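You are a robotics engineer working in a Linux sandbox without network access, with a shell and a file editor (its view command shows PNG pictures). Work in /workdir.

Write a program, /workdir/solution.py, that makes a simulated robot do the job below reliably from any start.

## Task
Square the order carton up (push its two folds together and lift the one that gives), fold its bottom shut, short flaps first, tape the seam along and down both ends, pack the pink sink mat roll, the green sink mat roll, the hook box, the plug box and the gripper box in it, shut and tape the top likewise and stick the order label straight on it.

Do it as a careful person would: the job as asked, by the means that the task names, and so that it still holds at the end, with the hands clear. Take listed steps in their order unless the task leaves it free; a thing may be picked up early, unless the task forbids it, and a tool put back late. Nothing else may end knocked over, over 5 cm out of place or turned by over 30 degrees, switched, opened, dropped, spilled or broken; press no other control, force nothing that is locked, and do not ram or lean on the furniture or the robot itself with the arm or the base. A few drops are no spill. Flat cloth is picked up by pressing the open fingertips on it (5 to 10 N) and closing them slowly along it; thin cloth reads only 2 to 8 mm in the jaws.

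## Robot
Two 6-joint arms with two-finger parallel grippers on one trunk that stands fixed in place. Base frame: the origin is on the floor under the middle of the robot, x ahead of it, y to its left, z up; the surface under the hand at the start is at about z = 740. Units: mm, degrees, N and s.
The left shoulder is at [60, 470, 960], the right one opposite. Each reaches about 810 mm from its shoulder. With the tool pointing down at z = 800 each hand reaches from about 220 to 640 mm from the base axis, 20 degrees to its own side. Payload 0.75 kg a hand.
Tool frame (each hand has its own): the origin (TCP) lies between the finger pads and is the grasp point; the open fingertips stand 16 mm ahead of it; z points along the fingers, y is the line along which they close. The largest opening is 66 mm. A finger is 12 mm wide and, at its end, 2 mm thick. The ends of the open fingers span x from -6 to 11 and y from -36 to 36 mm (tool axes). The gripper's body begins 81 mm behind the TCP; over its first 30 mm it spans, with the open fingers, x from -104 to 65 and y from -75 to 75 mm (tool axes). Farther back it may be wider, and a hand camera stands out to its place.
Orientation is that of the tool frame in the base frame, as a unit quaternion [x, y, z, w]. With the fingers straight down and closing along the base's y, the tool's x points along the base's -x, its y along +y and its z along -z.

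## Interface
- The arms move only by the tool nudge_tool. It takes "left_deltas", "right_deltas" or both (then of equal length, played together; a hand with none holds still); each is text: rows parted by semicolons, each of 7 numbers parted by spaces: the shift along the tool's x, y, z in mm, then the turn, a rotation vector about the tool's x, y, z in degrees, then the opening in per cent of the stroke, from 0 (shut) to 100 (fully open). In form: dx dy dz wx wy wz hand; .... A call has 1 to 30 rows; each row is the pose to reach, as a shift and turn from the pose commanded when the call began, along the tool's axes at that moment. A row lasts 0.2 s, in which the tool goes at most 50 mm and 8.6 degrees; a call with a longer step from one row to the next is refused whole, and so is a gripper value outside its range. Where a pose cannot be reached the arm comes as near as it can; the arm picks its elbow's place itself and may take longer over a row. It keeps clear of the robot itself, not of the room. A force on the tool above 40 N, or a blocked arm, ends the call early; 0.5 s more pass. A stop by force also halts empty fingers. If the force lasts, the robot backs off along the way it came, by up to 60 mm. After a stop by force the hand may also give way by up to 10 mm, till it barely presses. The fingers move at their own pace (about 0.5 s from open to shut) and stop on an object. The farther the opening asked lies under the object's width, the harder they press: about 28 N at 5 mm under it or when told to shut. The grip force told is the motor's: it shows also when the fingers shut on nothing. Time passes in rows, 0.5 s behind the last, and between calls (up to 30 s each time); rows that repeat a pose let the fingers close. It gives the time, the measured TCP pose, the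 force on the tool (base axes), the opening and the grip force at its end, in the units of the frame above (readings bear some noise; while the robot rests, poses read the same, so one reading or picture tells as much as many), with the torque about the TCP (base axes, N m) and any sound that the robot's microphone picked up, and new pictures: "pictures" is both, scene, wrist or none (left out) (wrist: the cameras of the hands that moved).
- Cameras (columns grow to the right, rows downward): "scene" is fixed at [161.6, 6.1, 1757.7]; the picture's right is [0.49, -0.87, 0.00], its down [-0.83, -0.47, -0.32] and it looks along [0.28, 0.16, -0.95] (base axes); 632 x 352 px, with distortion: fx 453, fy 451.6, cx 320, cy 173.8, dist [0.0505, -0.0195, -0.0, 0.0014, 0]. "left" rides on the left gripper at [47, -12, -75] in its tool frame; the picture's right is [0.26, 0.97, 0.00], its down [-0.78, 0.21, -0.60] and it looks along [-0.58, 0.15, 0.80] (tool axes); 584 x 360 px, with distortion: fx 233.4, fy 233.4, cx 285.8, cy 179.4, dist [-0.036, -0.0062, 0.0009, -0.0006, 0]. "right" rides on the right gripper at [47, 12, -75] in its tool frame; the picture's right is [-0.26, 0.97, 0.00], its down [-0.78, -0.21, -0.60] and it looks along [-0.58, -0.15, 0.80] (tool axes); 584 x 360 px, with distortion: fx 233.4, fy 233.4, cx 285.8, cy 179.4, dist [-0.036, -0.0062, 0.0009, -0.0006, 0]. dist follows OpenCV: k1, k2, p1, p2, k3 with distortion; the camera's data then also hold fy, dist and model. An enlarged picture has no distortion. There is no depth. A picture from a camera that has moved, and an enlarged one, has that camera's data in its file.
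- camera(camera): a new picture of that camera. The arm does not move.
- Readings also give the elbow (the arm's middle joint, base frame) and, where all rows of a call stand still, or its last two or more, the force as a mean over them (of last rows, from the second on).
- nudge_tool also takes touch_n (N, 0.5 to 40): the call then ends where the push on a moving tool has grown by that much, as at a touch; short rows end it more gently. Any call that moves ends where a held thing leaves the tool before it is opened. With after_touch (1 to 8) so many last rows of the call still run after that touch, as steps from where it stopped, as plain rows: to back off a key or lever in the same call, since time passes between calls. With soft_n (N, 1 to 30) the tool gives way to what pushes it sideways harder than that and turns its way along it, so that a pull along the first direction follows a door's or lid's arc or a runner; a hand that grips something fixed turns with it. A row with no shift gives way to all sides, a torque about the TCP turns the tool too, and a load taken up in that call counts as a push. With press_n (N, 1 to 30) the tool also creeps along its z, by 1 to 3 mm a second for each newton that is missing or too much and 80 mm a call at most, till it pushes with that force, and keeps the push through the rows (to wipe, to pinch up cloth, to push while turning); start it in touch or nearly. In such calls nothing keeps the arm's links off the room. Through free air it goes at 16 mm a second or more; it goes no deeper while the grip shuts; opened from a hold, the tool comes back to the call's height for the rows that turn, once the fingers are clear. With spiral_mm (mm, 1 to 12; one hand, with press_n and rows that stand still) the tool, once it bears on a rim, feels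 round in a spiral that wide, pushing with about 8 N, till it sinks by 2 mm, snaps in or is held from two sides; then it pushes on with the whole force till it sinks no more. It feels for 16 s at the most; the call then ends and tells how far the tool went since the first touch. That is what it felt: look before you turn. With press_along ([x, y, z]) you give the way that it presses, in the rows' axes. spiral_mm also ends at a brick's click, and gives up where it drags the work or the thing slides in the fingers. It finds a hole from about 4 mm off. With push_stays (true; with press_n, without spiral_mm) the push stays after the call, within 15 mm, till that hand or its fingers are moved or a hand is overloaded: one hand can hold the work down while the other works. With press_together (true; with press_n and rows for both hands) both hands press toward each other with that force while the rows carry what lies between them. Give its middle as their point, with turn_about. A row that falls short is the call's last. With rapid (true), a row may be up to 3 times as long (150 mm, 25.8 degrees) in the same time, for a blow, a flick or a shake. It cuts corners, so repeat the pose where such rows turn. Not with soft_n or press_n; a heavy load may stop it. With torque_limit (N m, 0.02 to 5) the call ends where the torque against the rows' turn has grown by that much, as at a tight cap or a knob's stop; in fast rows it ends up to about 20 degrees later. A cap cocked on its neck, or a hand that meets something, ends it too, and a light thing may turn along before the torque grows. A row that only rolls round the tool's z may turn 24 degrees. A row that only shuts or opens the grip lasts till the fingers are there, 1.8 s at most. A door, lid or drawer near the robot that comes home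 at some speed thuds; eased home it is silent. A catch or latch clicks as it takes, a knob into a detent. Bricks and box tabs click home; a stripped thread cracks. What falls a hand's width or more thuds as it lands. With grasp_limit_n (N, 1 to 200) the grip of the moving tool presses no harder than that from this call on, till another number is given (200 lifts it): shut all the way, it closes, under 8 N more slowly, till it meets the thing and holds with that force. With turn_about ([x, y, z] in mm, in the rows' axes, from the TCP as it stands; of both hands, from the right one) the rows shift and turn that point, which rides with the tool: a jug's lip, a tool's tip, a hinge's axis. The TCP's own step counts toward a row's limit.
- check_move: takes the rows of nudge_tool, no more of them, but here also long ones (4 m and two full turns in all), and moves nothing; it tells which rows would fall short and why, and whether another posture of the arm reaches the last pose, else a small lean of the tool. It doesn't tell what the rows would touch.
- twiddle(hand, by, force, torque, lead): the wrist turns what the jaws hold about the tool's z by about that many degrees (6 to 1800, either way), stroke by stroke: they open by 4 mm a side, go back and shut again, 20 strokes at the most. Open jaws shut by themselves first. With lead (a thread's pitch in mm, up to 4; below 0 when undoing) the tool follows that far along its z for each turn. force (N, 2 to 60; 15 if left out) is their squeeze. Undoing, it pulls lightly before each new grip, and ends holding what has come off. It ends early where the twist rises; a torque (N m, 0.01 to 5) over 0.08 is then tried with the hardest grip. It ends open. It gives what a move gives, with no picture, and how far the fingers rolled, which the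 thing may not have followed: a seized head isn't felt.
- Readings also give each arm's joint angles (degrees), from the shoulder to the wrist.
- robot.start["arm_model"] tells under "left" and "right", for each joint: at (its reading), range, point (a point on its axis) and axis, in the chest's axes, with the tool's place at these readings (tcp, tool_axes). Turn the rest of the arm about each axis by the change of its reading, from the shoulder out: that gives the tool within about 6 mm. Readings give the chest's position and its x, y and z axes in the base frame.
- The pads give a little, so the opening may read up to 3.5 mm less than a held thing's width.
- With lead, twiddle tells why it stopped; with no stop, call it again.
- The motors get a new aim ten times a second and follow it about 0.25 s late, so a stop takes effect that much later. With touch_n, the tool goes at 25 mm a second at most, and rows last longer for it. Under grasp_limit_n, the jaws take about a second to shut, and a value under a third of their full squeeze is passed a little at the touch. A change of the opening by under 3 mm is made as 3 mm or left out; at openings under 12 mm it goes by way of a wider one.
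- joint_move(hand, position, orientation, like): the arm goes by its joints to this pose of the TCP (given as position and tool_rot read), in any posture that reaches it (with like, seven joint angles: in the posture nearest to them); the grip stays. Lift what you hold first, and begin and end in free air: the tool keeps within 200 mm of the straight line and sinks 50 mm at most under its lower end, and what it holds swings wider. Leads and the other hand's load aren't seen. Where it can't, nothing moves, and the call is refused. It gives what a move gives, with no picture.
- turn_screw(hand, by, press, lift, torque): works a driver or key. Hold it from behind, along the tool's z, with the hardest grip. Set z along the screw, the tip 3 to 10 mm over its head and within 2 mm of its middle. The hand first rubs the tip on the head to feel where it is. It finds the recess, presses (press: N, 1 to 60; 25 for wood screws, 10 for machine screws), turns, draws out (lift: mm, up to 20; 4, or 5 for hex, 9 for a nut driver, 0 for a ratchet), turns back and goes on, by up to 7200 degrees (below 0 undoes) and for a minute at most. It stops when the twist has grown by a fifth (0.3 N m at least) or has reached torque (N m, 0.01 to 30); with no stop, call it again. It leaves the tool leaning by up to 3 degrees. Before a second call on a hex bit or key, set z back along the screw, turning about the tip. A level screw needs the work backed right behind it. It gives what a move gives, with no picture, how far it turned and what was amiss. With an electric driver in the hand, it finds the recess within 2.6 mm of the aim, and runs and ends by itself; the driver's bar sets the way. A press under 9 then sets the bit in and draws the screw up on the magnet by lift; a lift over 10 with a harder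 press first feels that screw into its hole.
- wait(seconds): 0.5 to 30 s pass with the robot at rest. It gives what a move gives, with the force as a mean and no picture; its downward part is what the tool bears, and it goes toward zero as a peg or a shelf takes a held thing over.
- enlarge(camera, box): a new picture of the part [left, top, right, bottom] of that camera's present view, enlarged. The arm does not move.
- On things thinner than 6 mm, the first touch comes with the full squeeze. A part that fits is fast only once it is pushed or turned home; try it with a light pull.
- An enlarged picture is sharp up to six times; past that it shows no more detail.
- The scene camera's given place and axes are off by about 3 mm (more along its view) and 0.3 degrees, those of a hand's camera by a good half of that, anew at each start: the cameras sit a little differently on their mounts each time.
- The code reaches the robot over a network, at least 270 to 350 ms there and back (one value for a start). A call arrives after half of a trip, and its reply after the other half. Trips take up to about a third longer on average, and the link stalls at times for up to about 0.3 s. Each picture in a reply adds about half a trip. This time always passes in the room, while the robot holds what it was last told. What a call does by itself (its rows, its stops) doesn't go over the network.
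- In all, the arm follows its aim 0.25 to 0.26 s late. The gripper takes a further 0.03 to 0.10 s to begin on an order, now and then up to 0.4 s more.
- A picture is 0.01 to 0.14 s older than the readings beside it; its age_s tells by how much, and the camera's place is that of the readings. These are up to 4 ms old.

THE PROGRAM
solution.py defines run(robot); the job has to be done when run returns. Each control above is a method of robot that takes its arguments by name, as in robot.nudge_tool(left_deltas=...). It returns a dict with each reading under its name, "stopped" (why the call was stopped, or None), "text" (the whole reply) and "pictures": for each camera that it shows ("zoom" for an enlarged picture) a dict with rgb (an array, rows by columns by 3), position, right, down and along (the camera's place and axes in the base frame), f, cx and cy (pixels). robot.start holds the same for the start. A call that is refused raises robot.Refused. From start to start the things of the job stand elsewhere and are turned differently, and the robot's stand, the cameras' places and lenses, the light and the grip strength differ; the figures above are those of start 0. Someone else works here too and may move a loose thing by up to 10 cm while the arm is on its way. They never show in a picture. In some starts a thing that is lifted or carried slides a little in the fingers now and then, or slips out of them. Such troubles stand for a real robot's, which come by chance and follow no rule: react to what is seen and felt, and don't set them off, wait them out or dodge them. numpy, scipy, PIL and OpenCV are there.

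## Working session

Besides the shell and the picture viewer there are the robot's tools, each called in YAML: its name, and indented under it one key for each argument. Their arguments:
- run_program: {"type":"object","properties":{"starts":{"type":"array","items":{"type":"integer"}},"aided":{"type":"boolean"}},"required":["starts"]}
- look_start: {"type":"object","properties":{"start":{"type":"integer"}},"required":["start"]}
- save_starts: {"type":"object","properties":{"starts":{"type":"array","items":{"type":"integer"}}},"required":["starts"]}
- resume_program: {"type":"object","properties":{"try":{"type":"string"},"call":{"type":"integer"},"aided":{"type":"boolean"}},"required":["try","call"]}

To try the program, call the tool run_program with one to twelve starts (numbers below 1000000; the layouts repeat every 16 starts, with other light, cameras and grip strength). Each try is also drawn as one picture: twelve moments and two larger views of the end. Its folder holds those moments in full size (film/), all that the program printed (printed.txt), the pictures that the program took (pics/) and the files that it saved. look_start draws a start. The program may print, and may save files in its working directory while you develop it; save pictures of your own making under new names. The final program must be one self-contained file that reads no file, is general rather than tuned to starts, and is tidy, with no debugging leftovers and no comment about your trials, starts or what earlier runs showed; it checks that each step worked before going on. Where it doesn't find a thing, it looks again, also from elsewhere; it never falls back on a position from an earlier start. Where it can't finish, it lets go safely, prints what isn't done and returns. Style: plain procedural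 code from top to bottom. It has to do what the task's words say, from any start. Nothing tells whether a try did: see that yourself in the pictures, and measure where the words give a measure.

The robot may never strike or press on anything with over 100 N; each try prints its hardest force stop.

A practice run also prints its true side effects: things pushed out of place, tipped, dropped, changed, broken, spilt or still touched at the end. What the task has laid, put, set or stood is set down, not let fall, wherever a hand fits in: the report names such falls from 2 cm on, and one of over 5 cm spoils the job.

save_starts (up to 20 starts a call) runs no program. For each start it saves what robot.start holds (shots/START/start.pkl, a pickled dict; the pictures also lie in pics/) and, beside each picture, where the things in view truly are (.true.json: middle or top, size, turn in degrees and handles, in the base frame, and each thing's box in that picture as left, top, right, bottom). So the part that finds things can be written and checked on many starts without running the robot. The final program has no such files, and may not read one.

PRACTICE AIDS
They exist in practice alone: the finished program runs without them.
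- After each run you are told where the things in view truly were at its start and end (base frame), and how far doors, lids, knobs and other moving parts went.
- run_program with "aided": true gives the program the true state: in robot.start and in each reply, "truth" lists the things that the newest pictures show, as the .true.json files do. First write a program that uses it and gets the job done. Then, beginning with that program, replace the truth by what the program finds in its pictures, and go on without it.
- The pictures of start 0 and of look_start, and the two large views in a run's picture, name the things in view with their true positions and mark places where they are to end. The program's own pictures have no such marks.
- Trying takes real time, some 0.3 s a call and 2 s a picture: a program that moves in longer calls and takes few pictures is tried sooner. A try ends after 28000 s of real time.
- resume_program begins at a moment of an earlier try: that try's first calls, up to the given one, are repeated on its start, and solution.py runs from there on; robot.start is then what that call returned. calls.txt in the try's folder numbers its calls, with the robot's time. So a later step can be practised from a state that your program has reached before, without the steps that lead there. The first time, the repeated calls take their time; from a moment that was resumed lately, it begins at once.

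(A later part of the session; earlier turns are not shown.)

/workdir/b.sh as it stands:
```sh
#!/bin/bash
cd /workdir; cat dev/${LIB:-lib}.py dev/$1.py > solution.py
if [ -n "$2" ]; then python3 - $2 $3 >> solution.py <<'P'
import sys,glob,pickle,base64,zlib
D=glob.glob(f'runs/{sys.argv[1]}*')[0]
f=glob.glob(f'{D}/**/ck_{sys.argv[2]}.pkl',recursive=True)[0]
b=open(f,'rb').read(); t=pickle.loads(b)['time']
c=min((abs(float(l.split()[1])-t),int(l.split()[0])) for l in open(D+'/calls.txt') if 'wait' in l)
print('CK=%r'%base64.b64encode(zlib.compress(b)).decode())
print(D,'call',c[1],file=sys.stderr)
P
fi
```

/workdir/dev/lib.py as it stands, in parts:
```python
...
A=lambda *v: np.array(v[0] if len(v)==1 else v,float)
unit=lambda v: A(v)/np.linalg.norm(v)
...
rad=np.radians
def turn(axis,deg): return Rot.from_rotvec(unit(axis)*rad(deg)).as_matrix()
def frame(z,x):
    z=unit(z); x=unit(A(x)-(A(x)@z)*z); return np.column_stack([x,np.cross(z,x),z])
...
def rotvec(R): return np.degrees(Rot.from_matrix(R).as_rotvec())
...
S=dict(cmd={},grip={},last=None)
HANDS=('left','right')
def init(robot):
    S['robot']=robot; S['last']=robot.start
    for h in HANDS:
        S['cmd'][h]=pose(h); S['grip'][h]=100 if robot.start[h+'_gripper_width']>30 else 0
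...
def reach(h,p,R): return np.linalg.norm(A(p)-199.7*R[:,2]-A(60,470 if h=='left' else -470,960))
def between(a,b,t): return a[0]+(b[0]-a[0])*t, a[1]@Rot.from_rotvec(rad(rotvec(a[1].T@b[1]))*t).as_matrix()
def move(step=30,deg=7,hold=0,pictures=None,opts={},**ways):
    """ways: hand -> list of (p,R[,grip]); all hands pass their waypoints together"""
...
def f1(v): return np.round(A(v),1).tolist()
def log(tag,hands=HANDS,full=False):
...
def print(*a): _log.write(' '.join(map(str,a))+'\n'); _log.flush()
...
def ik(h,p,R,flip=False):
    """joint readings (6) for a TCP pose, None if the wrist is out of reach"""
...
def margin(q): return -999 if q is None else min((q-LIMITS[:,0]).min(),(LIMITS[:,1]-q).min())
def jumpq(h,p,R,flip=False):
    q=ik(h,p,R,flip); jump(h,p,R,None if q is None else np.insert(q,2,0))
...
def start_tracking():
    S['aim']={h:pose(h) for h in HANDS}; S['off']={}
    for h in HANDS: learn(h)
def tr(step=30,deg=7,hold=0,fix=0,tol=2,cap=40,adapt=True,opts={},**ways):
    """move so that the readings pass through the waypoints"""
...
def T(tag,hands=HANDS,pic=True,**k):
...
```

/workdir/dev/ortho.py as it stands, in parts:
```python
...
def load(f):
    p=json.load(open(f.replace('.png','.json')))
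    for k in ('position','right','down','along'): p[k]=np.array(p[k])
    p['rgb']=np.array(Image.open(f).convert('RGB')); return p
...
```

View /workdir/pics/m.png

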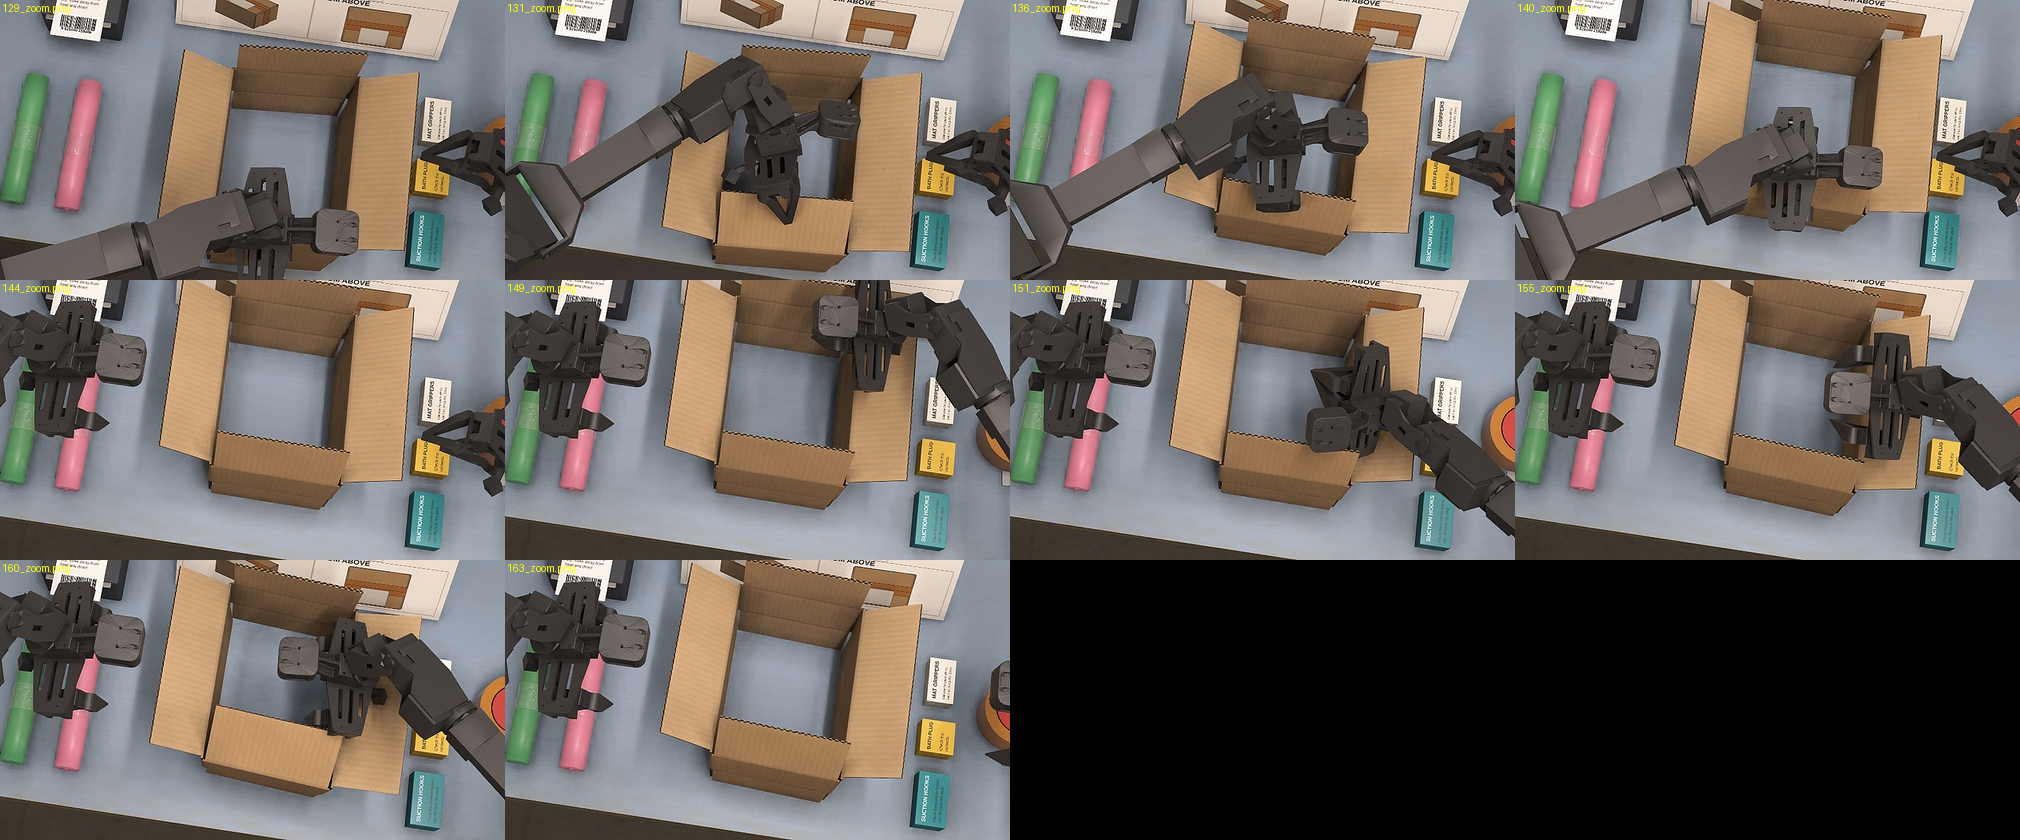

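```bash
cd /workdir
cat > dev/f1.py <<'P'
def run(robot):
    init(robot); rng=np.random.default_rng(int(abs(robot.start['left_position'][0])*10)); D=[]
    def rec(): D.append(dict(cmd=dict(S['cmd']),**{k:v for k,v in S['last'].items() if k not in('pictures','text','truth')}))
    def sample(h,c=None):
        s=1 if h=='left' else -1
        while True:
            if c is None:
                p=A(rng.uniform(280,520),s*rng.uniform(150,420),rng.uniform(930,1100))
                R=frame([rng.uniform(-.3,.9),-s*rng.uniform(0,1.5),-1],-X)@turn(Z,rng.uniform(-70,70))
            else:
                k=rng.choice([5,15,40]); p=c[0]+rng.normal(0,k,3); R=Rot.from_rotvec(rng.normal(0,rad(k/5),3)).as_matrix()@c[1]
            q=ik(h,p,R)
            if q is not None and margin(q)>8 and q[4]>25 and 300<reach(h,p,R)<575 and s*p[1]>140 and p[2]>920: return p,R
    for h in HANDS: jumpq(h,*sample(h))
    for i in range(25):
        c={h:sample(h) for h in HANDS}
        move(**{h:[c[h]] for h in HANDS}); rec(); D[-1]['big']=True
        for j in range(4):
            move(**{h:[sample(h,c[h])] for h in HANDS}); rec()
    pickle.dump((robot.start['arm_model'],D),open('data.pkl','wb'))
P
./b.sh f1
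```

```text
(no output)
```

run_program:
  starts: [15,0,3]

```text
start 15: the program ran to its end; ended at 214 s after 127 calls; force stops 0; side effects: none; picture: runs/032_start15/film.png
truly, at the start (base frame, mm): sink mat roll middle [410.0, 310.0, 760.0], turned 0.0 degrees; order carton inside top [395.0, 120.0, 828.0], turned -90.0 degrees; sink mat roll middle [410.0, 385.0, 760.0], turned 0.0 degrees; hook box middle [345.0, -230.0, 757.0], turned 0.0 degrees; plug box middle [440.0, -230.0, 757.0], turned 0.0 degrees; gripper box middle [530.0, -230.0, 755.0], turned 0.0 degrees; order label middle [620.0, 330.0, 815.0], turned -90.0 degrees; order carton left bottom flap middle [350.0, 155.0, 749.0], turned to 0.0 degrees (shut 90.0, open 0.0); order carton back bottom flap middle [346.0, -50.0, 752.0], turned to 0.0 degrees (shut 90.0, open 0.0); order carton left wall middle [440.0, 155.0, 749.0], turned to 2.0 degrees (shut 90.0, open 0.0); order carton front bottom flap middle [346.0, 120.0, 742.0], turned to 0.0 degrees (shut 90.0, open 0.0); order carton back wall middle [440.0, -50.0, 752.0], turned to 178.0 degrees (shut 90.0, open 0.0); order carton left top flap middle [530.0, 155.0, 749.0], turned to 0.0 degrees (shut 90.0, open 0.0); order carton back top flap middle [534.0, -50.0, 752.0], turned to 0.0 degrees (shut 90.0, open 0.0); order carton front top flap middle [534.0, 120.0, 742.0], turned to 0.0 degrees (shut 90.0, open 0.0); label feeder middle [646.0, 330.0, 777.0], turned -90.0 degrees
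truly, at the end (base frame, mm): sink mat roll middle [410.0, 310.0, 760.0], turned 0.0 degrees; order carton inside top [395.0, 120.0, 828.0], turned -90.0 degrees; sink mat roll middle [410.0, 385.0, 760.0], turned 0.0 degrees; hook box middle [345.0, -230.0, 757.0], turned 0.0 degrees; plug box middle [440.0, -230.0, 757.0], turned 0.0 degrees; gripper box middle [530.0, -230.0, 755.0], turned 0.0 degrees; order label middle [620.0, 330.0, 815.0], turned -90.0 degrees; order carton left wall middle [440.0, 155.0, 749.0], turned to 2.0 degrees (shut 90.0, open 0.0); order carton left bottom flap middle [350.0, 155.0, 749.0], turned to 0.0 degrees (shut 90.0, open 0.0); order carton left top flap middle [530.0, 155.0, 749.0], turned to 0.0 degrees (shut 90.0, open 0.0); label feeder middle [646.0, 330.0, 777.0], turned -90.0 degrees; stock tape roll middle [430.0, 530.0, 764.0], turned -90.0 degrees; order carton front bottom flap middle [346.0, 120.0, 742.0], turned to 0.0 degrees (shut 90.0, open 0.0); order carton front top flap middle [534.0, 120.0, 742.0], turned to 0.0 degrees (shut 90.0, open 0.0); red tape gun middle [458.0, -358.0, 769.0], turned 5.0 degrees; stock tape roll middle [710.0, 520.0, 764.0], turned -90.0 degrees
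truly, parts that move: order carton left bottom flap turns from 90 (shut) to 0 (open) degrees: 0 at the start, 0 to 0 on the way, 0 at the end; order carton back bottom flap turns from 90 (shut) to 0 (open) degrees: 0 at the start, 0 to 0 on the way, 0 at the end; order carton left wall turns from 90 (shut) to 0 (open) degrees: 2 at the start, 2 to 2 on the way, 2 at the end; order carton front bottom flap turns from 90 (shut) to 0 (open) degrees: 0 at the start, 0 to 0 on the way, 0 at the end; order carton back wall turns from 90 (shut) to 0 (open) degrees: 178 at the start, 178 to 178 on the way, 178 at the end; order carton left top flap turns from 90 (shut) to 0 (open) degrees: 0 at the start, 0 to 0 on the way, 0 at the end; order carton back top flap turns from 90 (shut) to 0 (open) degrees: 0 at the start, 0 to 0 on the way, 0 at the end; order carton front top flap turns from 90 (shut) to 0 (open) degrees: 0 at the start, 0 to 0 on the way, 0 at the end

start 0: the program ran to its end; ended at 212 s after 127 calls; force stops 0; side effects: none; picture: runs/032_start0/film.png
truly, at the start (base frame, mm): sink mat roll middle [434.0, 317.0, 760.0], turned -169.0 degrees; order carton inside top [395.0, 120.0, 828.0], turned -90.0 degrees; sink mat roll middle [459.0, 410.0, 760.0], turned 176.0 degrees; hook box middle [349.0, -274.0, 757.0], turned 10.0 degrees; plug box middle [463.0, -256.0, 757.0], turned -83.0 degrees; gripper box middle [543.0, -245.0, 755.0], turned 88.0 degrees; order label middle [657.0, 324.0, 815.0], turned -77.0 degrees; order carton left bottom flap middle [350.0, 155.0, 749.0], turned to 0.0 degrees (shut 90.0, open 0.0); order carton back bottom flap middle [346.0, -50.0, 752.0], turned to 0.0 degrees (shut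 90.0, open 0.0); order carton left wall middle [440.0, 155.0, 749.0], turned to 2.0 degrees (shut 90.0, open 0.0); order carton front bottom flap middle [346.0, 120.0, 742.0], turned to 0.0 degrees (shut 90.0, open 0.0); order carton back wall middle [440.0, -50.0, 752.0], turned to 178.0 degrees (shut 90.0, open 0.0); order carton left top flap middle [530.0, 155.0, 749.0], turned to 0.0 degrees (shut 90.0, open 0.0); order carton front top flap middle [534.0, 120.0, 742.0], turned to 0.0 degrees (shut 90.0, open 0.0); order carton back top flap middle [534.0, -50.0, 752.0], turned to 0.0 degrees (shut 90.0, open 0.0); stock tape roll middle [430.0, 530.0, 764.0], turned -90.0 degrees
truly, at the end (base frame, mm): sink mat roll middle [434.0, 317.0, 760.0], turned -169.0 degrees; order carton inside top [395.0, 120.0, 828.0], turned -90.0 degrees; sink mat roll middle [459.0, 410.0, 760.0], turned 176.0 degrees; hook box middle [349.0, -274.0, 757.0], turned 10.0 degrees; plug box middle [463.0, -256.0, 757.0], turned -83.0 degrees; gripper box middle [543.0, -245.0, 755.0], turned 88.0 degrees; order label middle [657.0, 324.0, 815.0], turned -77.0 degrees; order carton left wall middle [440.0, 155.0, 749.0], turned to 2.0 degrees (shut 90.0, open 0.0); order carton left bottom flap middle [350.0, 155.0, 749.0], turned to 0.0 degrees (shut 90.0, open 0.0); order carton left top flap middle [530.0, 155.0, 749.0], turned to 0.0 degrees (shut 90.0, open 0.0); stock tape roll middle [430.0, 530.0, 764.0], turned -90.0 degrees; order carton front bottom flap middle [346.0, 120.0, 742.0], turned to 0.0 degrees (shut 90.0, open 0.0); order carton front top flap middle [534.0, 120.0, 742.0], turned to 0.0 degrees (shut 90.0, open 0.0); label feeder middle [682.0, 330.0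, 777.0], turned -77.0 degrees; red tape gun middle [468.0, -403.0, 769.0], turned 3.0 degrees; stock tape roll middle [710.0, 520.0, 764.0], turned -90.0 degrees
truly, parts that move: order carton left bottom flap turns from 90 (shut) to 0 (open) degrees: 0 at the start, 0 to 0 on the way, 0 at the end; order carton back bottom flap turns from 90 (shut) to 0 (open) degrees: 0 at the start, 0 to 0 on the way, 0 at the end; order carton left wall turns from 90 (shut) to 0 (open) degrees: 2 at the start, 2 to 2 on the way, 2 at the end; order carton front bottom flap turns from 90 (shut) to 0 (open) degrees: 0 at the start, 0 to 0 on the way, 0 at the end; order carton back wall turns from 90 (shut) to 0 (open) degrees: 178 at the start, 178 to 178 on the way, 178 at the end; order carton left top flap turns from 90 (shut) to 0 (open) degrees: 0 at the start, 0 to 0 on the way, 0 at the end; order carton front top flap turns from 90 (shut) to 0 (open) degrees: 0 at the start, 0 to 0 on the way, 0 at the end; order carton back top flap turns from 90 (shut) to 0 (open) degrees: 0 at the start, 0 to 0 on the way, 0 at the end

start 3: the program ran to its end; ended at 227 s after 127 calls; force stops 0; side effects: none; picture: runs/032_start3/film.png
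truly, at the start (base frame, mm): sink mat roll middle [410.0, 310.0, 760.0], turned 0.0 degrees; order carton inside top [395.0, 120.0, 828.0], turned -90.0 degrees; sink mat roll middle [410.0, 385.0, 760.0], turned 0.0 degrees; hook box middle [295.0, -224.0, 757.0], turned 79.0 degrees; plug box middle [440.0, -230.0, 757.0], turned 0.0 degrees; gripper box middle [561.0, -235.0, 755.0], turned -12.0 degrees; order label middle [620.0, 330.0, 815.0], turned -90.0 degrees; order carton back bottom flap middle [346.0, -50.0, 752.0], turned to 0.0 degrees (shut 90.0, open 0.0); order carton left bottom flap middle [350.0, 155.0, 749.0], turned to 0.0 degrees (shut 90.0, open 0.0); order carton front bottom flap middle [346.0, 120.0, 742.0], turned to 0.0 degrees (shut 90.0, open 0.0); order carton back wall middle [440.0, -50.0, 752.0], turned to 178.0 degrees (shut 90.0, open 0.0); order carton left wall middle [440.0, 155.0, 749.0], turned to 2.0 degrees (shut 90.0, open 0.0); order carton left top flap middle [530.0, 155.0, 749.0], turned to 0.0 degrees (shut 90.0, open 0.0); order carton back top flap middle [534.0, -50.0, 752.0], turned to 0.0 degrees (shut 90.0, open 0.0); order carton front top flap middle [534.0, 120.0, 742.0], turned to 0.0 degrees (shut 90.0, open 0.0); red tape gun middle [458.0, -358.0, 769.0], turned 5.0 degrees
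truly, at the end (base frame, mm): sink mat roll middle [410.0, 310.0, 760.0], turned 0.0 degrees; order carton inside top [395.0, 120.0, 828.0], turned -90.0 degrees; sink mat roll middle [410.0, 385.0, 760.0], turned 0.0 degrees; hook box middle [295.0, -224.0, 757.0], turned 79.0 degrees; plug box middle [440.0, -230.0, 757.0], turned 0.0 degrees; gripper box middle [561.0, -235.0, 755.0], turned -12.0 degrees; order label middle [620.0, 330.0, 815.0], turned -90.0 degrees; red tape gun middle [458.0, -358.0, 769.0], turned 5.0 degrees; order carton left bottom flap middle [350.0, 155.0, 749.0], turned to 0.0 degrees (shut 90.0, open 0.0); order carton front bottom flap middle [346.0, 120.0, 742.0], turned to 0.0 degrees (shut 90.0, open 0.0); order carton left wall middle [440.0, 155.0, 749.0], turned to 2.0 degrees (shut 90.0, open 0.0); stock tape roll middle [740.0, -480.0, 764.0], turned -90.0 degrees; order carton back wall middle [440.0, -50.0, 752.0], turned to 178.0 degrees (shut 90.0, open 0.0); order carton back top flap middle [534.0, -50.0, 752.0], turned to 0.0 degrees (shut 90.0, open 0.0); order carton left top flap middle [530.0, 155.0, 749.0], turned to 0.0 degrees (shut 90.0, open 0.0); stock tape roll middle [430.0, 530.0, 764.0], turned -90.0 degrees
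truly, parts that move: order carton back bottom flap turns from 90 (shut) to 0 (open) degrees: 0 at the start, 0 to 0 on the way, 0 at the end; order carton left bottom flap turns from 90 (shut) to 0 (open) degrees: 0 at the start, 0 to 0 on the way, 0 at the end; order carton front bottom flap turns from 90 (shut) to 0 (open) degrees: 0 at the start, 0 to 0 on the way, 0 at the end; order carton back wall turns from 90 (shut) to 0 (open) degrees: 178 at the start, 178 to 178 on the way, 178 at the end; order carton left wall turns from 90 (shut) to 0 (open) degrees: 2 at the start, 2 to 2 on the way, 2 at the end; order carton left top flap turns from 90 (shut) to 0 (open) degrees: 0 at the start, 0 to 0 on the way, 0 at the end; order carton back top flap turns from 90 (shut) to 0 (open) degrees: 0 at the start, 0 to 0 on the way, 0 at the end; order carton front top flap turns from 90 (shut) to 0 (open) degrees: 0 at the start, 0 to 0 on the way, 0 at the end
```

```bash
cd /workdir; ls -dt runs/* | head -3; cat runs/03[2-4]*/log.txt | head; python3 -c "
import pickle,glob
m,D=pickle.load(open(sorted(glob.glob('runs/032*/data.pkl'))[0],'rb')); print(m['left']); print(D[3])"
```

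```text
runs/032_start3
runs/032_start0
runs/032_start15
STOP stopped in row 5 (left hand): the arm was blocked; the commanded pose is now the measured one
{'at': [39.41, 2.78, 0.0, 84.94, 0.0, 93.5, 39.14], 'range': [[-175.0, 175.0], [-104.0, 70.0], [0.0, 0.0], [2.0, 178.0], [-175.0, 175.0], [-105.0, 126.0], [-175.0, 175.0]], 'point': [[60.0, 470.0, -48.0], [60.0, 470.0, 0.0], [60.0, 470.0, 0.0], [117.2, 423.0, 296.8], [271.6, 296.1, 304.7], [348.8, 232.7, 308.7], [347.1, 234.1, 204.0]], 'axis': [[0.0, 0.0, -1.0], [0.6348, 0.7727, 0.0], [0.0, 0.0, 0.0], [0.6348, 0.7727, 0.0], [-0.7721, 0.6343, -0.0398], [0.6348, 0.7727, 0.0001], [0.0164, -0.0136, 0.9998]], 'slides': [False, False, False, False, False, False, False], 'tcp': [345.6, 235.4, 109.0], 'tool_axes': [[-0.9999, 0.0037, 0.0157], [0.0039, 0.9999, 0.0135], [-0.0156, 0.0136, -0.9998]]}
{'cmd': {'left': (array([494.19822987, 315.39505698, 972.78667698]), array([[-0.49024366,  0.86870202,  0.07083749],
       [ 0.66404387,  0.4249142 , -0.61521839],
       [-0.56454131, -0.25456771, -0.78516774]])), 'right': (array([ 360.17450669, -364.07667857,  990.66358554]), array([[-0.99403289, -0.10800488, -0.01528254],
       [-0.07826506,  0.60859018,  0.78961546],
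       [-0.07598152,  0.78609983, -0.61341167]]))}, 'stopped': None, 'time_s': 11.2, 'left_position': [493.9, 312.8, 957.2], 'left_tool_rot': [0.463, 0.825, -0.27, 0.178], 'left_force': [6.7, -0.3, -0.1], 'left_wrist_torque': [0.05, 0.05, 0.04], 'left_gripper_width': 65.9, 'left_finger_force': 0.0, 'left_joint angles': [4.8, 17.7, 0.0, 94.2, 40.8, 67.4, -69.9], 'left_elbow': [207.9, 458.1, 1228.0], 'right_position': [358.2, -363.0, 982.7], 'right_tool_rot': [-0.051, 0.897, 0.439, 0.003], 'right_force': [2.8, 0.3, -1.0], 'right_wrist_torque': [-0.1, -0.02, -0.04], 'right_gripper_width': 65.9, 'right_finger_force': 0.0, 'right_joint angles': [-9.3, -1.1, 0.0, 122.4, 51.5, 79.8, -35.6], 'right_elbow': [113.1, -479.0, 1260.9], "left joints allow a turn about the tool's z of": [100.0, -240.0], "right joints allow a turn about the tool's z of": [210.0, -140.0], 'chest position': [0.0, -0.0, 960.0], 'chest axes': [[1.0, 0.0, 0.0], [0.0, 1.0, 0.0], [0.0, 0.0, 1.0]]}
```

```bash
cd /workdir; cat > dev/fit1.py <<'P'
exec(open('/workdir/dev/model.py').read())
import pickle,glob
np.set_printoptions(precision=2,suppress=True,linewidth=200)
def chain(m,q):
    idx=[0,1,3,4,5,6]; Rr=np.eye(3); t=np.zeros(3); ax=[]; pt=[]
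    for k,i in enumerate(idx):
        a=Rr@A(m['axis'][i]); p=Rr@A(m['point'][i])+t; ax.append(a); pt.append(p)
        M=turn(a,q[k]-m['at'][i]); Rr=M@Rr; t=M@(t-p)+p
    return A(ax),A(pt)+[0,0,960],Rr@A(m['tcp'])+t+[0,0,960],Rr@A(m['tool_axes']).T
import matplotlib
P
python3 -c "import matplotlib" 2>&1; sed -i '$d' dev/fit1.py; cat >> dev/fit1.py <<'P'
if __name__=='__main__':
  for f in sorted(glob.glob('/workdir/runs/032*/data.pkl')):
    m,D=pickle.load(open(f,'rb')); print(f)
    for h in HANDS:
        rows=[]; qp=None
        for d in D:
            q=np.delete(A(d[h+'_joint angles']),2); ax,pt,p,R=chain(m[h],q)
            mp=A(d[h+'_position']); mR=Rot.from_quat(d[h+'_tool_rot']).as_matrix(); cp,cR=d['cmd'][h]
            J=np.vstack([np.cross(ax,p-pt).T*np.pi/180,ax.T])
            dq=np.linalg.solve(J,np.r_[cp-mp,rotvec(cR@mR.T)])
            # gravity moment arms of elbow, wrist, TCP, and a point off the tool's x
            P=[pt[2],pt[4],p,p+100*R[:,0]]
            g=np.array([[np.cross(Q-pt[j],Z)@ax[j]/1000 for Q in P] for j in range(6)])
            if qp is not None and not d['stopped']: rows.append((dq,g,q-qp,d.get('big',False),p-mp,A(d[h+'_force']),J))
            qp=q
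        dq,g,mv,big,kin,F,J=[np.array(v) for v in zip(*rows)]
        print(h,'kin err',np.abs(kin).max(0))
        for j in range(6):
            ok=(np.abs(mv[:,j])>.6)&~big
            cols=[[],[0,1,2,3],[1,2,3],[2,3],[2,3],[3]][j]
            M=np.column_stack([g[:,j,cols],np.sign(mv[:,j]),np.ones(len(g))])
            c=np.linalg.lstsq(M[ok],dq[ok,j],rcond=None)[0]; res=dq[:,j]-M@c
            grav=g[:,j,cols]@c[:len(cols)]
            M2=np.column_stack([M,np.sign(mv[:,j])*np.abs(grav)]); c2=np.linalg.lstsq(M2[ok],dq[ok,j],rcond=None)[0]
            print('  j',j,c,'sd %.2f'%res[ok].std(),'| load-dep',c2[-3:],'sd %.2f'%(dq[:,j]-M2@c2)[ok].std(),'grav mean %.2f'%grav.mean(),'rest sd %.2f'%res[~ok&~big].std())
P
python3 dev/fit1.py
```

```text
Traceback (most recent call last):
  File "<string>", line 1, in <module>
    import matplotlib
ModuleNotFoundError: No module named 'matplotlib'
/workdir/runs/032_start0/data.pkl
left kin err [0.57 0.68 0.62]
  j 0 [ 0.22 -0.04] sd 0.24 | load-dep [ 0.22 -0.04  0.  ] sd 0.24 grav mean 0.00 rest sd 0.29
  j 1 [ 4.87 -2.29  2.89 -3.07  0.57 -1.21] sd 0.28 | load-dep [ 0.77 -0.93 -0.53] sd 0.25 grav mean 0.38 rest sd 0.40
  j 2 [5.15 0.52 0.91 0.58 1.31] sd 0.34 | load-dep [ 0.96  1.33 -0.2 ] sd 0.34 grav mean -1.89 rest sd 0.49
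  j 3 [ 1.33  1.1   0.27 -0.02] sd 0.25 | load-dep [ 0.29 -0.01 -0.11] sd 0.25 grav mean 0.21 rest sd 0.37
  j 4 [ 1.49 -0.99  0.21  0.16] sd 0.27 | load-dep [0.17 0.16 0.61] sd 0.27 grav mean -0.07 rest sd 0.20
  j 5 [-0.28  0.4  -0.07] sd 0.39 | load-dep [ 0.31 -0.07  7.15] sd 0.39 grav mean -0.01 rest sd 0.39
right kin err [0.67 0.6  0.87]
  j 0 [0.34 0.06] sd 0.18 | load-dep [0.34 0.06 0.  ] sd 0.18 grav mean 0.00 rest sd 0.25
  j 1 [-0.79  1.68  4.04 -2.1   0.63  0.55] sd 0.23 | load-dep [-0.14  0.73  0.55] sd 0.20 grav mean -1.42 rest sd 0.48
  j 2 [ 1.76 -1.52  0.64  0.52 -0.38] sd 0.29 | load-dep [ 0.77 -0.45 -1.43] sd 0.28 grav mean -0.17 rest sd 0.64
  j 3 [ 2.54  0.36  0.3  -0.05] sd 0.25 | load-dep [ 0.29 -0.05  0.03] sd 0.25 grav mean 0.21 rest sd 0.31
  j 4 [ 0.17  1.09  0.13 -0.01] sd 0.24 | load-dep [ 0.15 -0.01 -0.25] sd 0.24 grav mean 0.04 rest sd 0.26
  j 5 [-2.04  0.4   0.12] sd 0.34 | load-dep [0.3  0.11 1.11] sd 0.33 grav mean -0.10 rest sd 0.36
/workdir/runs/032_start15/data.pkl
left kin err [0.49 0.58 0.7 ]
  j 0 [0.25 0.02] sd 0.11 | load-dep [0.25 0.02 0.  ] sd 0.11 grav mean 0.00 rest sd 0.22
  j 1 [ 2.91 -0.13  1.92 -2.02  0.59 -0.59] sd 0.18 | load-dep [ 0.45 -0.41  0.54] sd 0.15 grav mean -0.21 rest sd 0.38
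  j 2 [1.17 0.73 0.67 0.53 0.22] sd 0.20 | load-dep [0.49 0.22 0.06] sd 0.20 grav mean -0.76 rest sd 0.41
  j 3 [ 3.27 -0.06  0.28 -0.08] sd 0.21 | load-dep [ 0.26 -0.08  0.07] sd 0.21 grav mean 0.24 rest sd 0.22
  j 4 [ 1.71 -0.73  0.19  0.03] sd 0.20 | load-dep [0.17 0.02 0.28] sd 0.20 grav mean -0.06 rest sd 0.32
  j 5 [-0.69  0.34  0.04] sd 0.24 | load-dep [ 0.38  0.04 -1.42] sd 0.24 grav mean -0.03 rest sd 0.22
right kin err [0.57 0.75 0.87]
  j 0 [0.33 0.08] sd 0.14 | load-dep [0.33 0.08 0.  ] sd 0.14 grav mean 0.00 rest sd 0.18
  j 1 [ 1.79 -0.13  2.33 -1.05  0.57 -0.24] sd 0.17 | load-dep [ 0.31 -0.21  0.43] sd 0.13 grav mean -0.64 rest sd 0.47
  j 2 [ 2.51  0.53 -0.08  0.54  0.31] sd 0.20 | load-dep [ 0.57  0.31 -0.03] sd 0.20 grav mean -0.86 rest sd 0.28
  j 3 [ 2.88 -0.07  0.29 -0.04] sd 0.21 | load-dep [ 0.24 -0.03  0.22] sd 0.20 grav mean 0.19 rest sd 0.38
  j 4 [ 0.62  0.87  0.18 -0.  ] sd 0.21 | load-dep [0.13 0.   0.56] sd 0.20 grav mean 0.02 rest sd 0.18
  j 5 [-0.67  0.36  0.09] sd 0.24 | load-dep [ 0.39  0.09 -1.01] sd 0.24 grav mean -0.03 rest sd 0.27
/workdir/runs/032_start3/data.pkl
left kin err [0.55 0.55 0.81]
  j 0 [ 0.21 -0.35] sd 0.44 | load-dep [ 0.21 -0.35  0.  ] sd 0.44 grav mean 0.00 rest sd 0.46
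  j 1 [-6.37  5.92 -0.87  3.62  0.56  2.74] sd 0.30 | load-dep [-0.29  3.07  0.34] sd 0.29 grav mean -2.47 rest sd 0.54
  j 2 [-1.01  1.87 -1.57  0.52 -0.45] sd 0.24 | load-dep [ 0.57 -0.38 -0.6 ] sd 0.23 grav mean 0.08 rest sd 0.43
  j 3 [-9.81  4.52  0.21  1.36] sd 0.48 | load-dep [0.14 1.35 0.17] sd 0.48 grav mean -0.31 rest sd 0.17
  j 4 [1.52 2.99 0.15 0.11] sd 0.42 | load-dep [ 0.18  0.11 -0.11] sd 0.42 grav mean 0.12 rest sd 0.42
  j 5 [ 8.54  0.31 -1.21] sd 0.57 | load-dep [ 0.28 -1.2   0.09] sd 0.56 grav mean 0.34 rest sd 0.68
right kin err [0.57 0.66 0.72]
  j 0 [ 0.26 -0.17] sd 0.21 | load-dep [ 0.26 -0.17  0.  ] sd 0.21 grav mean 0.00 rest sd 0.33
  j 1 [-2.65  7.12 -0.95  0.47  0.6   1.87] sd 0.24 | load-dep [0.06 2.   0.25] sd 0.23 grav mean -2.17 rest sd 0.44
  j 2 [-1.54  3.37 -0.5   0.41  1.13] sd 0.49 | load-dep [ 0.44  1.12 -0.05] sd 0.49 grav mean -0.56 rest sd 0.67
  j 3 [-3.11  0.39  0.31 -0.1 ] sd 0.39 | load-dep [ 0.31 -0.1  -0.03] sd 0.39 grav mean -0.11 rest sd 0.25
  j 4 [ 2.55 -2.03  0.15 -0.22] sd 0.38 | load-dep [ 0.15 -0.22  0.03] sd 0.38 grav mean -0.12 rest sd 0.28
  j 5 [-2.1   0.37 -0.1 ] sd 0.36 | load-dep [ 0.32 -0.11  0.75] sd 0.35 grav mean -0.07 rest sd 0.32
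```

```bash
cd /workdir; cat > dev/fit2.py <<'P'
exec(open('/workdir/dev/model.py').read())
import pickle,glob
np.set_printoptions(precision=2,suppress=True,linewidth=200)
def arm(h,p,R):
    sh=A(60,470 if h=='left' else -470,960); w=A(p)-199.7*R[:,2]; v=w-sh
    az=np.arctan2(v[1],v[0]); r=np.hypot(v[0],v[1]); d=min(np.linalg.norm(v),605)
    up=np.arctan2(r,v[2])-np.arccos((305.9**2+d*d-300**2)/(2*305.9*d))
    el=sh+305.9*A(np.cos(az)*np.sin(up),np.sin(az)*np.sin(up),np.cos(up))
    fo=unit(w-el); side=A(-np.sin(az),np.cos(az),0); F=np.column_stack([np.cross(side,fo),side,fo])
    a,b,c=Rot.from_matrix(F.T@R).as_euler('ZYZ')
    q=np.degrees([az,up,np.arctan2(fo@np.cross(side,Z),fo[2])-up,a,b,c])
    axes=A(Z,side,side,fo,F@A(-np.sin(a),np.cos(a),0),R[:,2]); pts=A(sh,sh,el,w,w,w)
    return q,axes,pts
def jac(p,axes,pts): return np.vstack([np.cross(axes,p-pts).T*np.pi/180,axes.T])
seqs=[]
for f in sorted(glob.glob('/workdir/runs/032*/data.pkl')):
    m,D=pickle.load(open(f,'rb'))
    for h in HANDS:
        rows=[]; qp=None; s=np.zeros(6); prev=None
        for d in D:
            mp=A(d[h+'_position']); mR=Rot.from_quat(d[h+'_tool_rot']).as_matrix(); cp,cR=d['cmd'][h]
            q,ax,pt=arm(h,mp,mR); J=jac(mp,ax,pt)
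            dq=np.linalg.solve(J,np.r_[cp-mp,rotvec(cR@mR.T)])
            P=[pt[2],pt[4],mp,mp+100*mR[:,0]]
            g=np.array([[np.cross(Q-pt[j],Z)@ax[j]/1000 for Q in P] for j in range(6)])
            sure=np.zeros(6,bool)
            if prev is not None:
                q0=arm(h,*between(prev,(mp,mR),.85))[0]; mv=(q-q0+180)%360-180; tot=(q-qp+180)%360-180
                s=np.sign(mv); sure=(np.abs(tot)>.7)&(np.sign(tot)==s)&(np.abs(mv)>.07)
            rows.append((dq,g,s,sure,J,bool(d['stopped']))); qp=q; prev=(mp,mR)
        seqs.append([np.array(v) for v in zip(*rows)])
coef=[]
for j in range(6):
    cols=[[],[0,1,2,3],[1,2,3],[2,3],[2,3],[3]][j]; Ms=[];ys=[]; per=[]
    for dq,g,s,sure,J,st in seqs:
        M=np.column_stack([g[:,j,cols],s[:,j]]); ok=sure[1:,j]&sure[:-1,j]&~st[1:]
        Ms.append(np.diff(M,axis=0)[ok]); ys.append(np.diff(dq[:,j])[ok]); per.append(np.linalg.lstsq(Ms[-1],ys[-1],rcond=None)[0][-1])
    M=np.vstack(Ms); y=np.concatenate(ys); c=np.linalg.lstsq(M,y,rcond=None)[0]; coef.append((cols,c))
    print(j,c,'sd %.2f'%(y-M@c).std(),len(y),A(per))
for dq,g,s,sure,J,st in seqs:
    pred=np.column_stack([np.column_stack([g[:,j,coef[j][0]],s[:,j]])@coef[j][1] for j in range(6)])
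    e=np.einsum('nij,nj->ni',J[1:,:3],np.diff(dq-pred,axis=0)*sure[1:]*sure[:-1]); e0=np.einsum('nij,nj->ni',J[1:,:3],np.diff(dq,axis=0))
    print('model',e.std(0),'none',e0.std(0),'bias first',(dq-pred)[1:10].mean(0),'last',(dq-pred)[-10:].mean(0))
P
python3 dev/fit2.py
```

```text
0 [0.27] sd 0.28 434 [0.24 0.32 0.26 0.35 0.2  0.27]
1 [ 3.4  -1.83  1.53 -0.56  0.58] sd 0.32 382 [0.58 0.58 0.61 0.56 0.57 0.59]
2 [ 3.77  0.52 -0.36  0.52] sd 0.41 501 [0.56 0.53 0.55 0.56 0.51 0.42]
3 [ 1.53 -0.13  0.28] sd 0.43 526 [0.24 0.33 0.26 0.3  0.22 0.27]
4 [ 2.95 -1.06  0.19] sd 0.38 504 [0.27 0.14 0.23 0.2  0.16 0.18]
5 [-0.38  0.37] sd 0.45 557 [0.43 0.38 0.34 0.38 0.34 0.36]
model [1.52 1.44 1.84] none [3.58 2.83 5.14] bias first [ 0.05 -0.99  0.65 -0.1   0.   -0.02] last [ 0.13 -1.09  0.68 -0.05  0.25  0.07]
model [1.42 1.25 1.68] none [3.31 3.16 4.86] bias first [ 0.08 -0.63  0.56  0.06  0.17  0.04] last [ 0.03 -0.99  0.82  0.13 -0.02  0.04]
model [0.94 0.85 1.24] none [3.09 2.66 4.79] bias first [ 0.01 -0.71  0.37 -0.03  0.23 -0.16] last [-0.   -1.09  0.81 -0.04  0.02  0.06]
model [1.03 0.96 1.27] none [3.14 2.9  4.75] bias first [-0.02 -0.92  0.51  0.18  0.18 -0.02] last [ 0.04 -0.91  0.65  0.1   0.03  0.16]
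model [1.57 1.5  2.09] none [3.38 3.13 4.44] bias first [ 0.19  0.33  0.76 -0.49  0.35  0.59] last [ 0.95  0.17  0.69 -1.33  0.23  1.28]
model [1.24 1.17 2.09] none [3.09 2.98 5.  ] bias first [-0.28 -0.58  1.78  0.15 -0.06 -0.32] last [-0.25 -0.57  2.16 -0.19 -0.36 -0.35]
```

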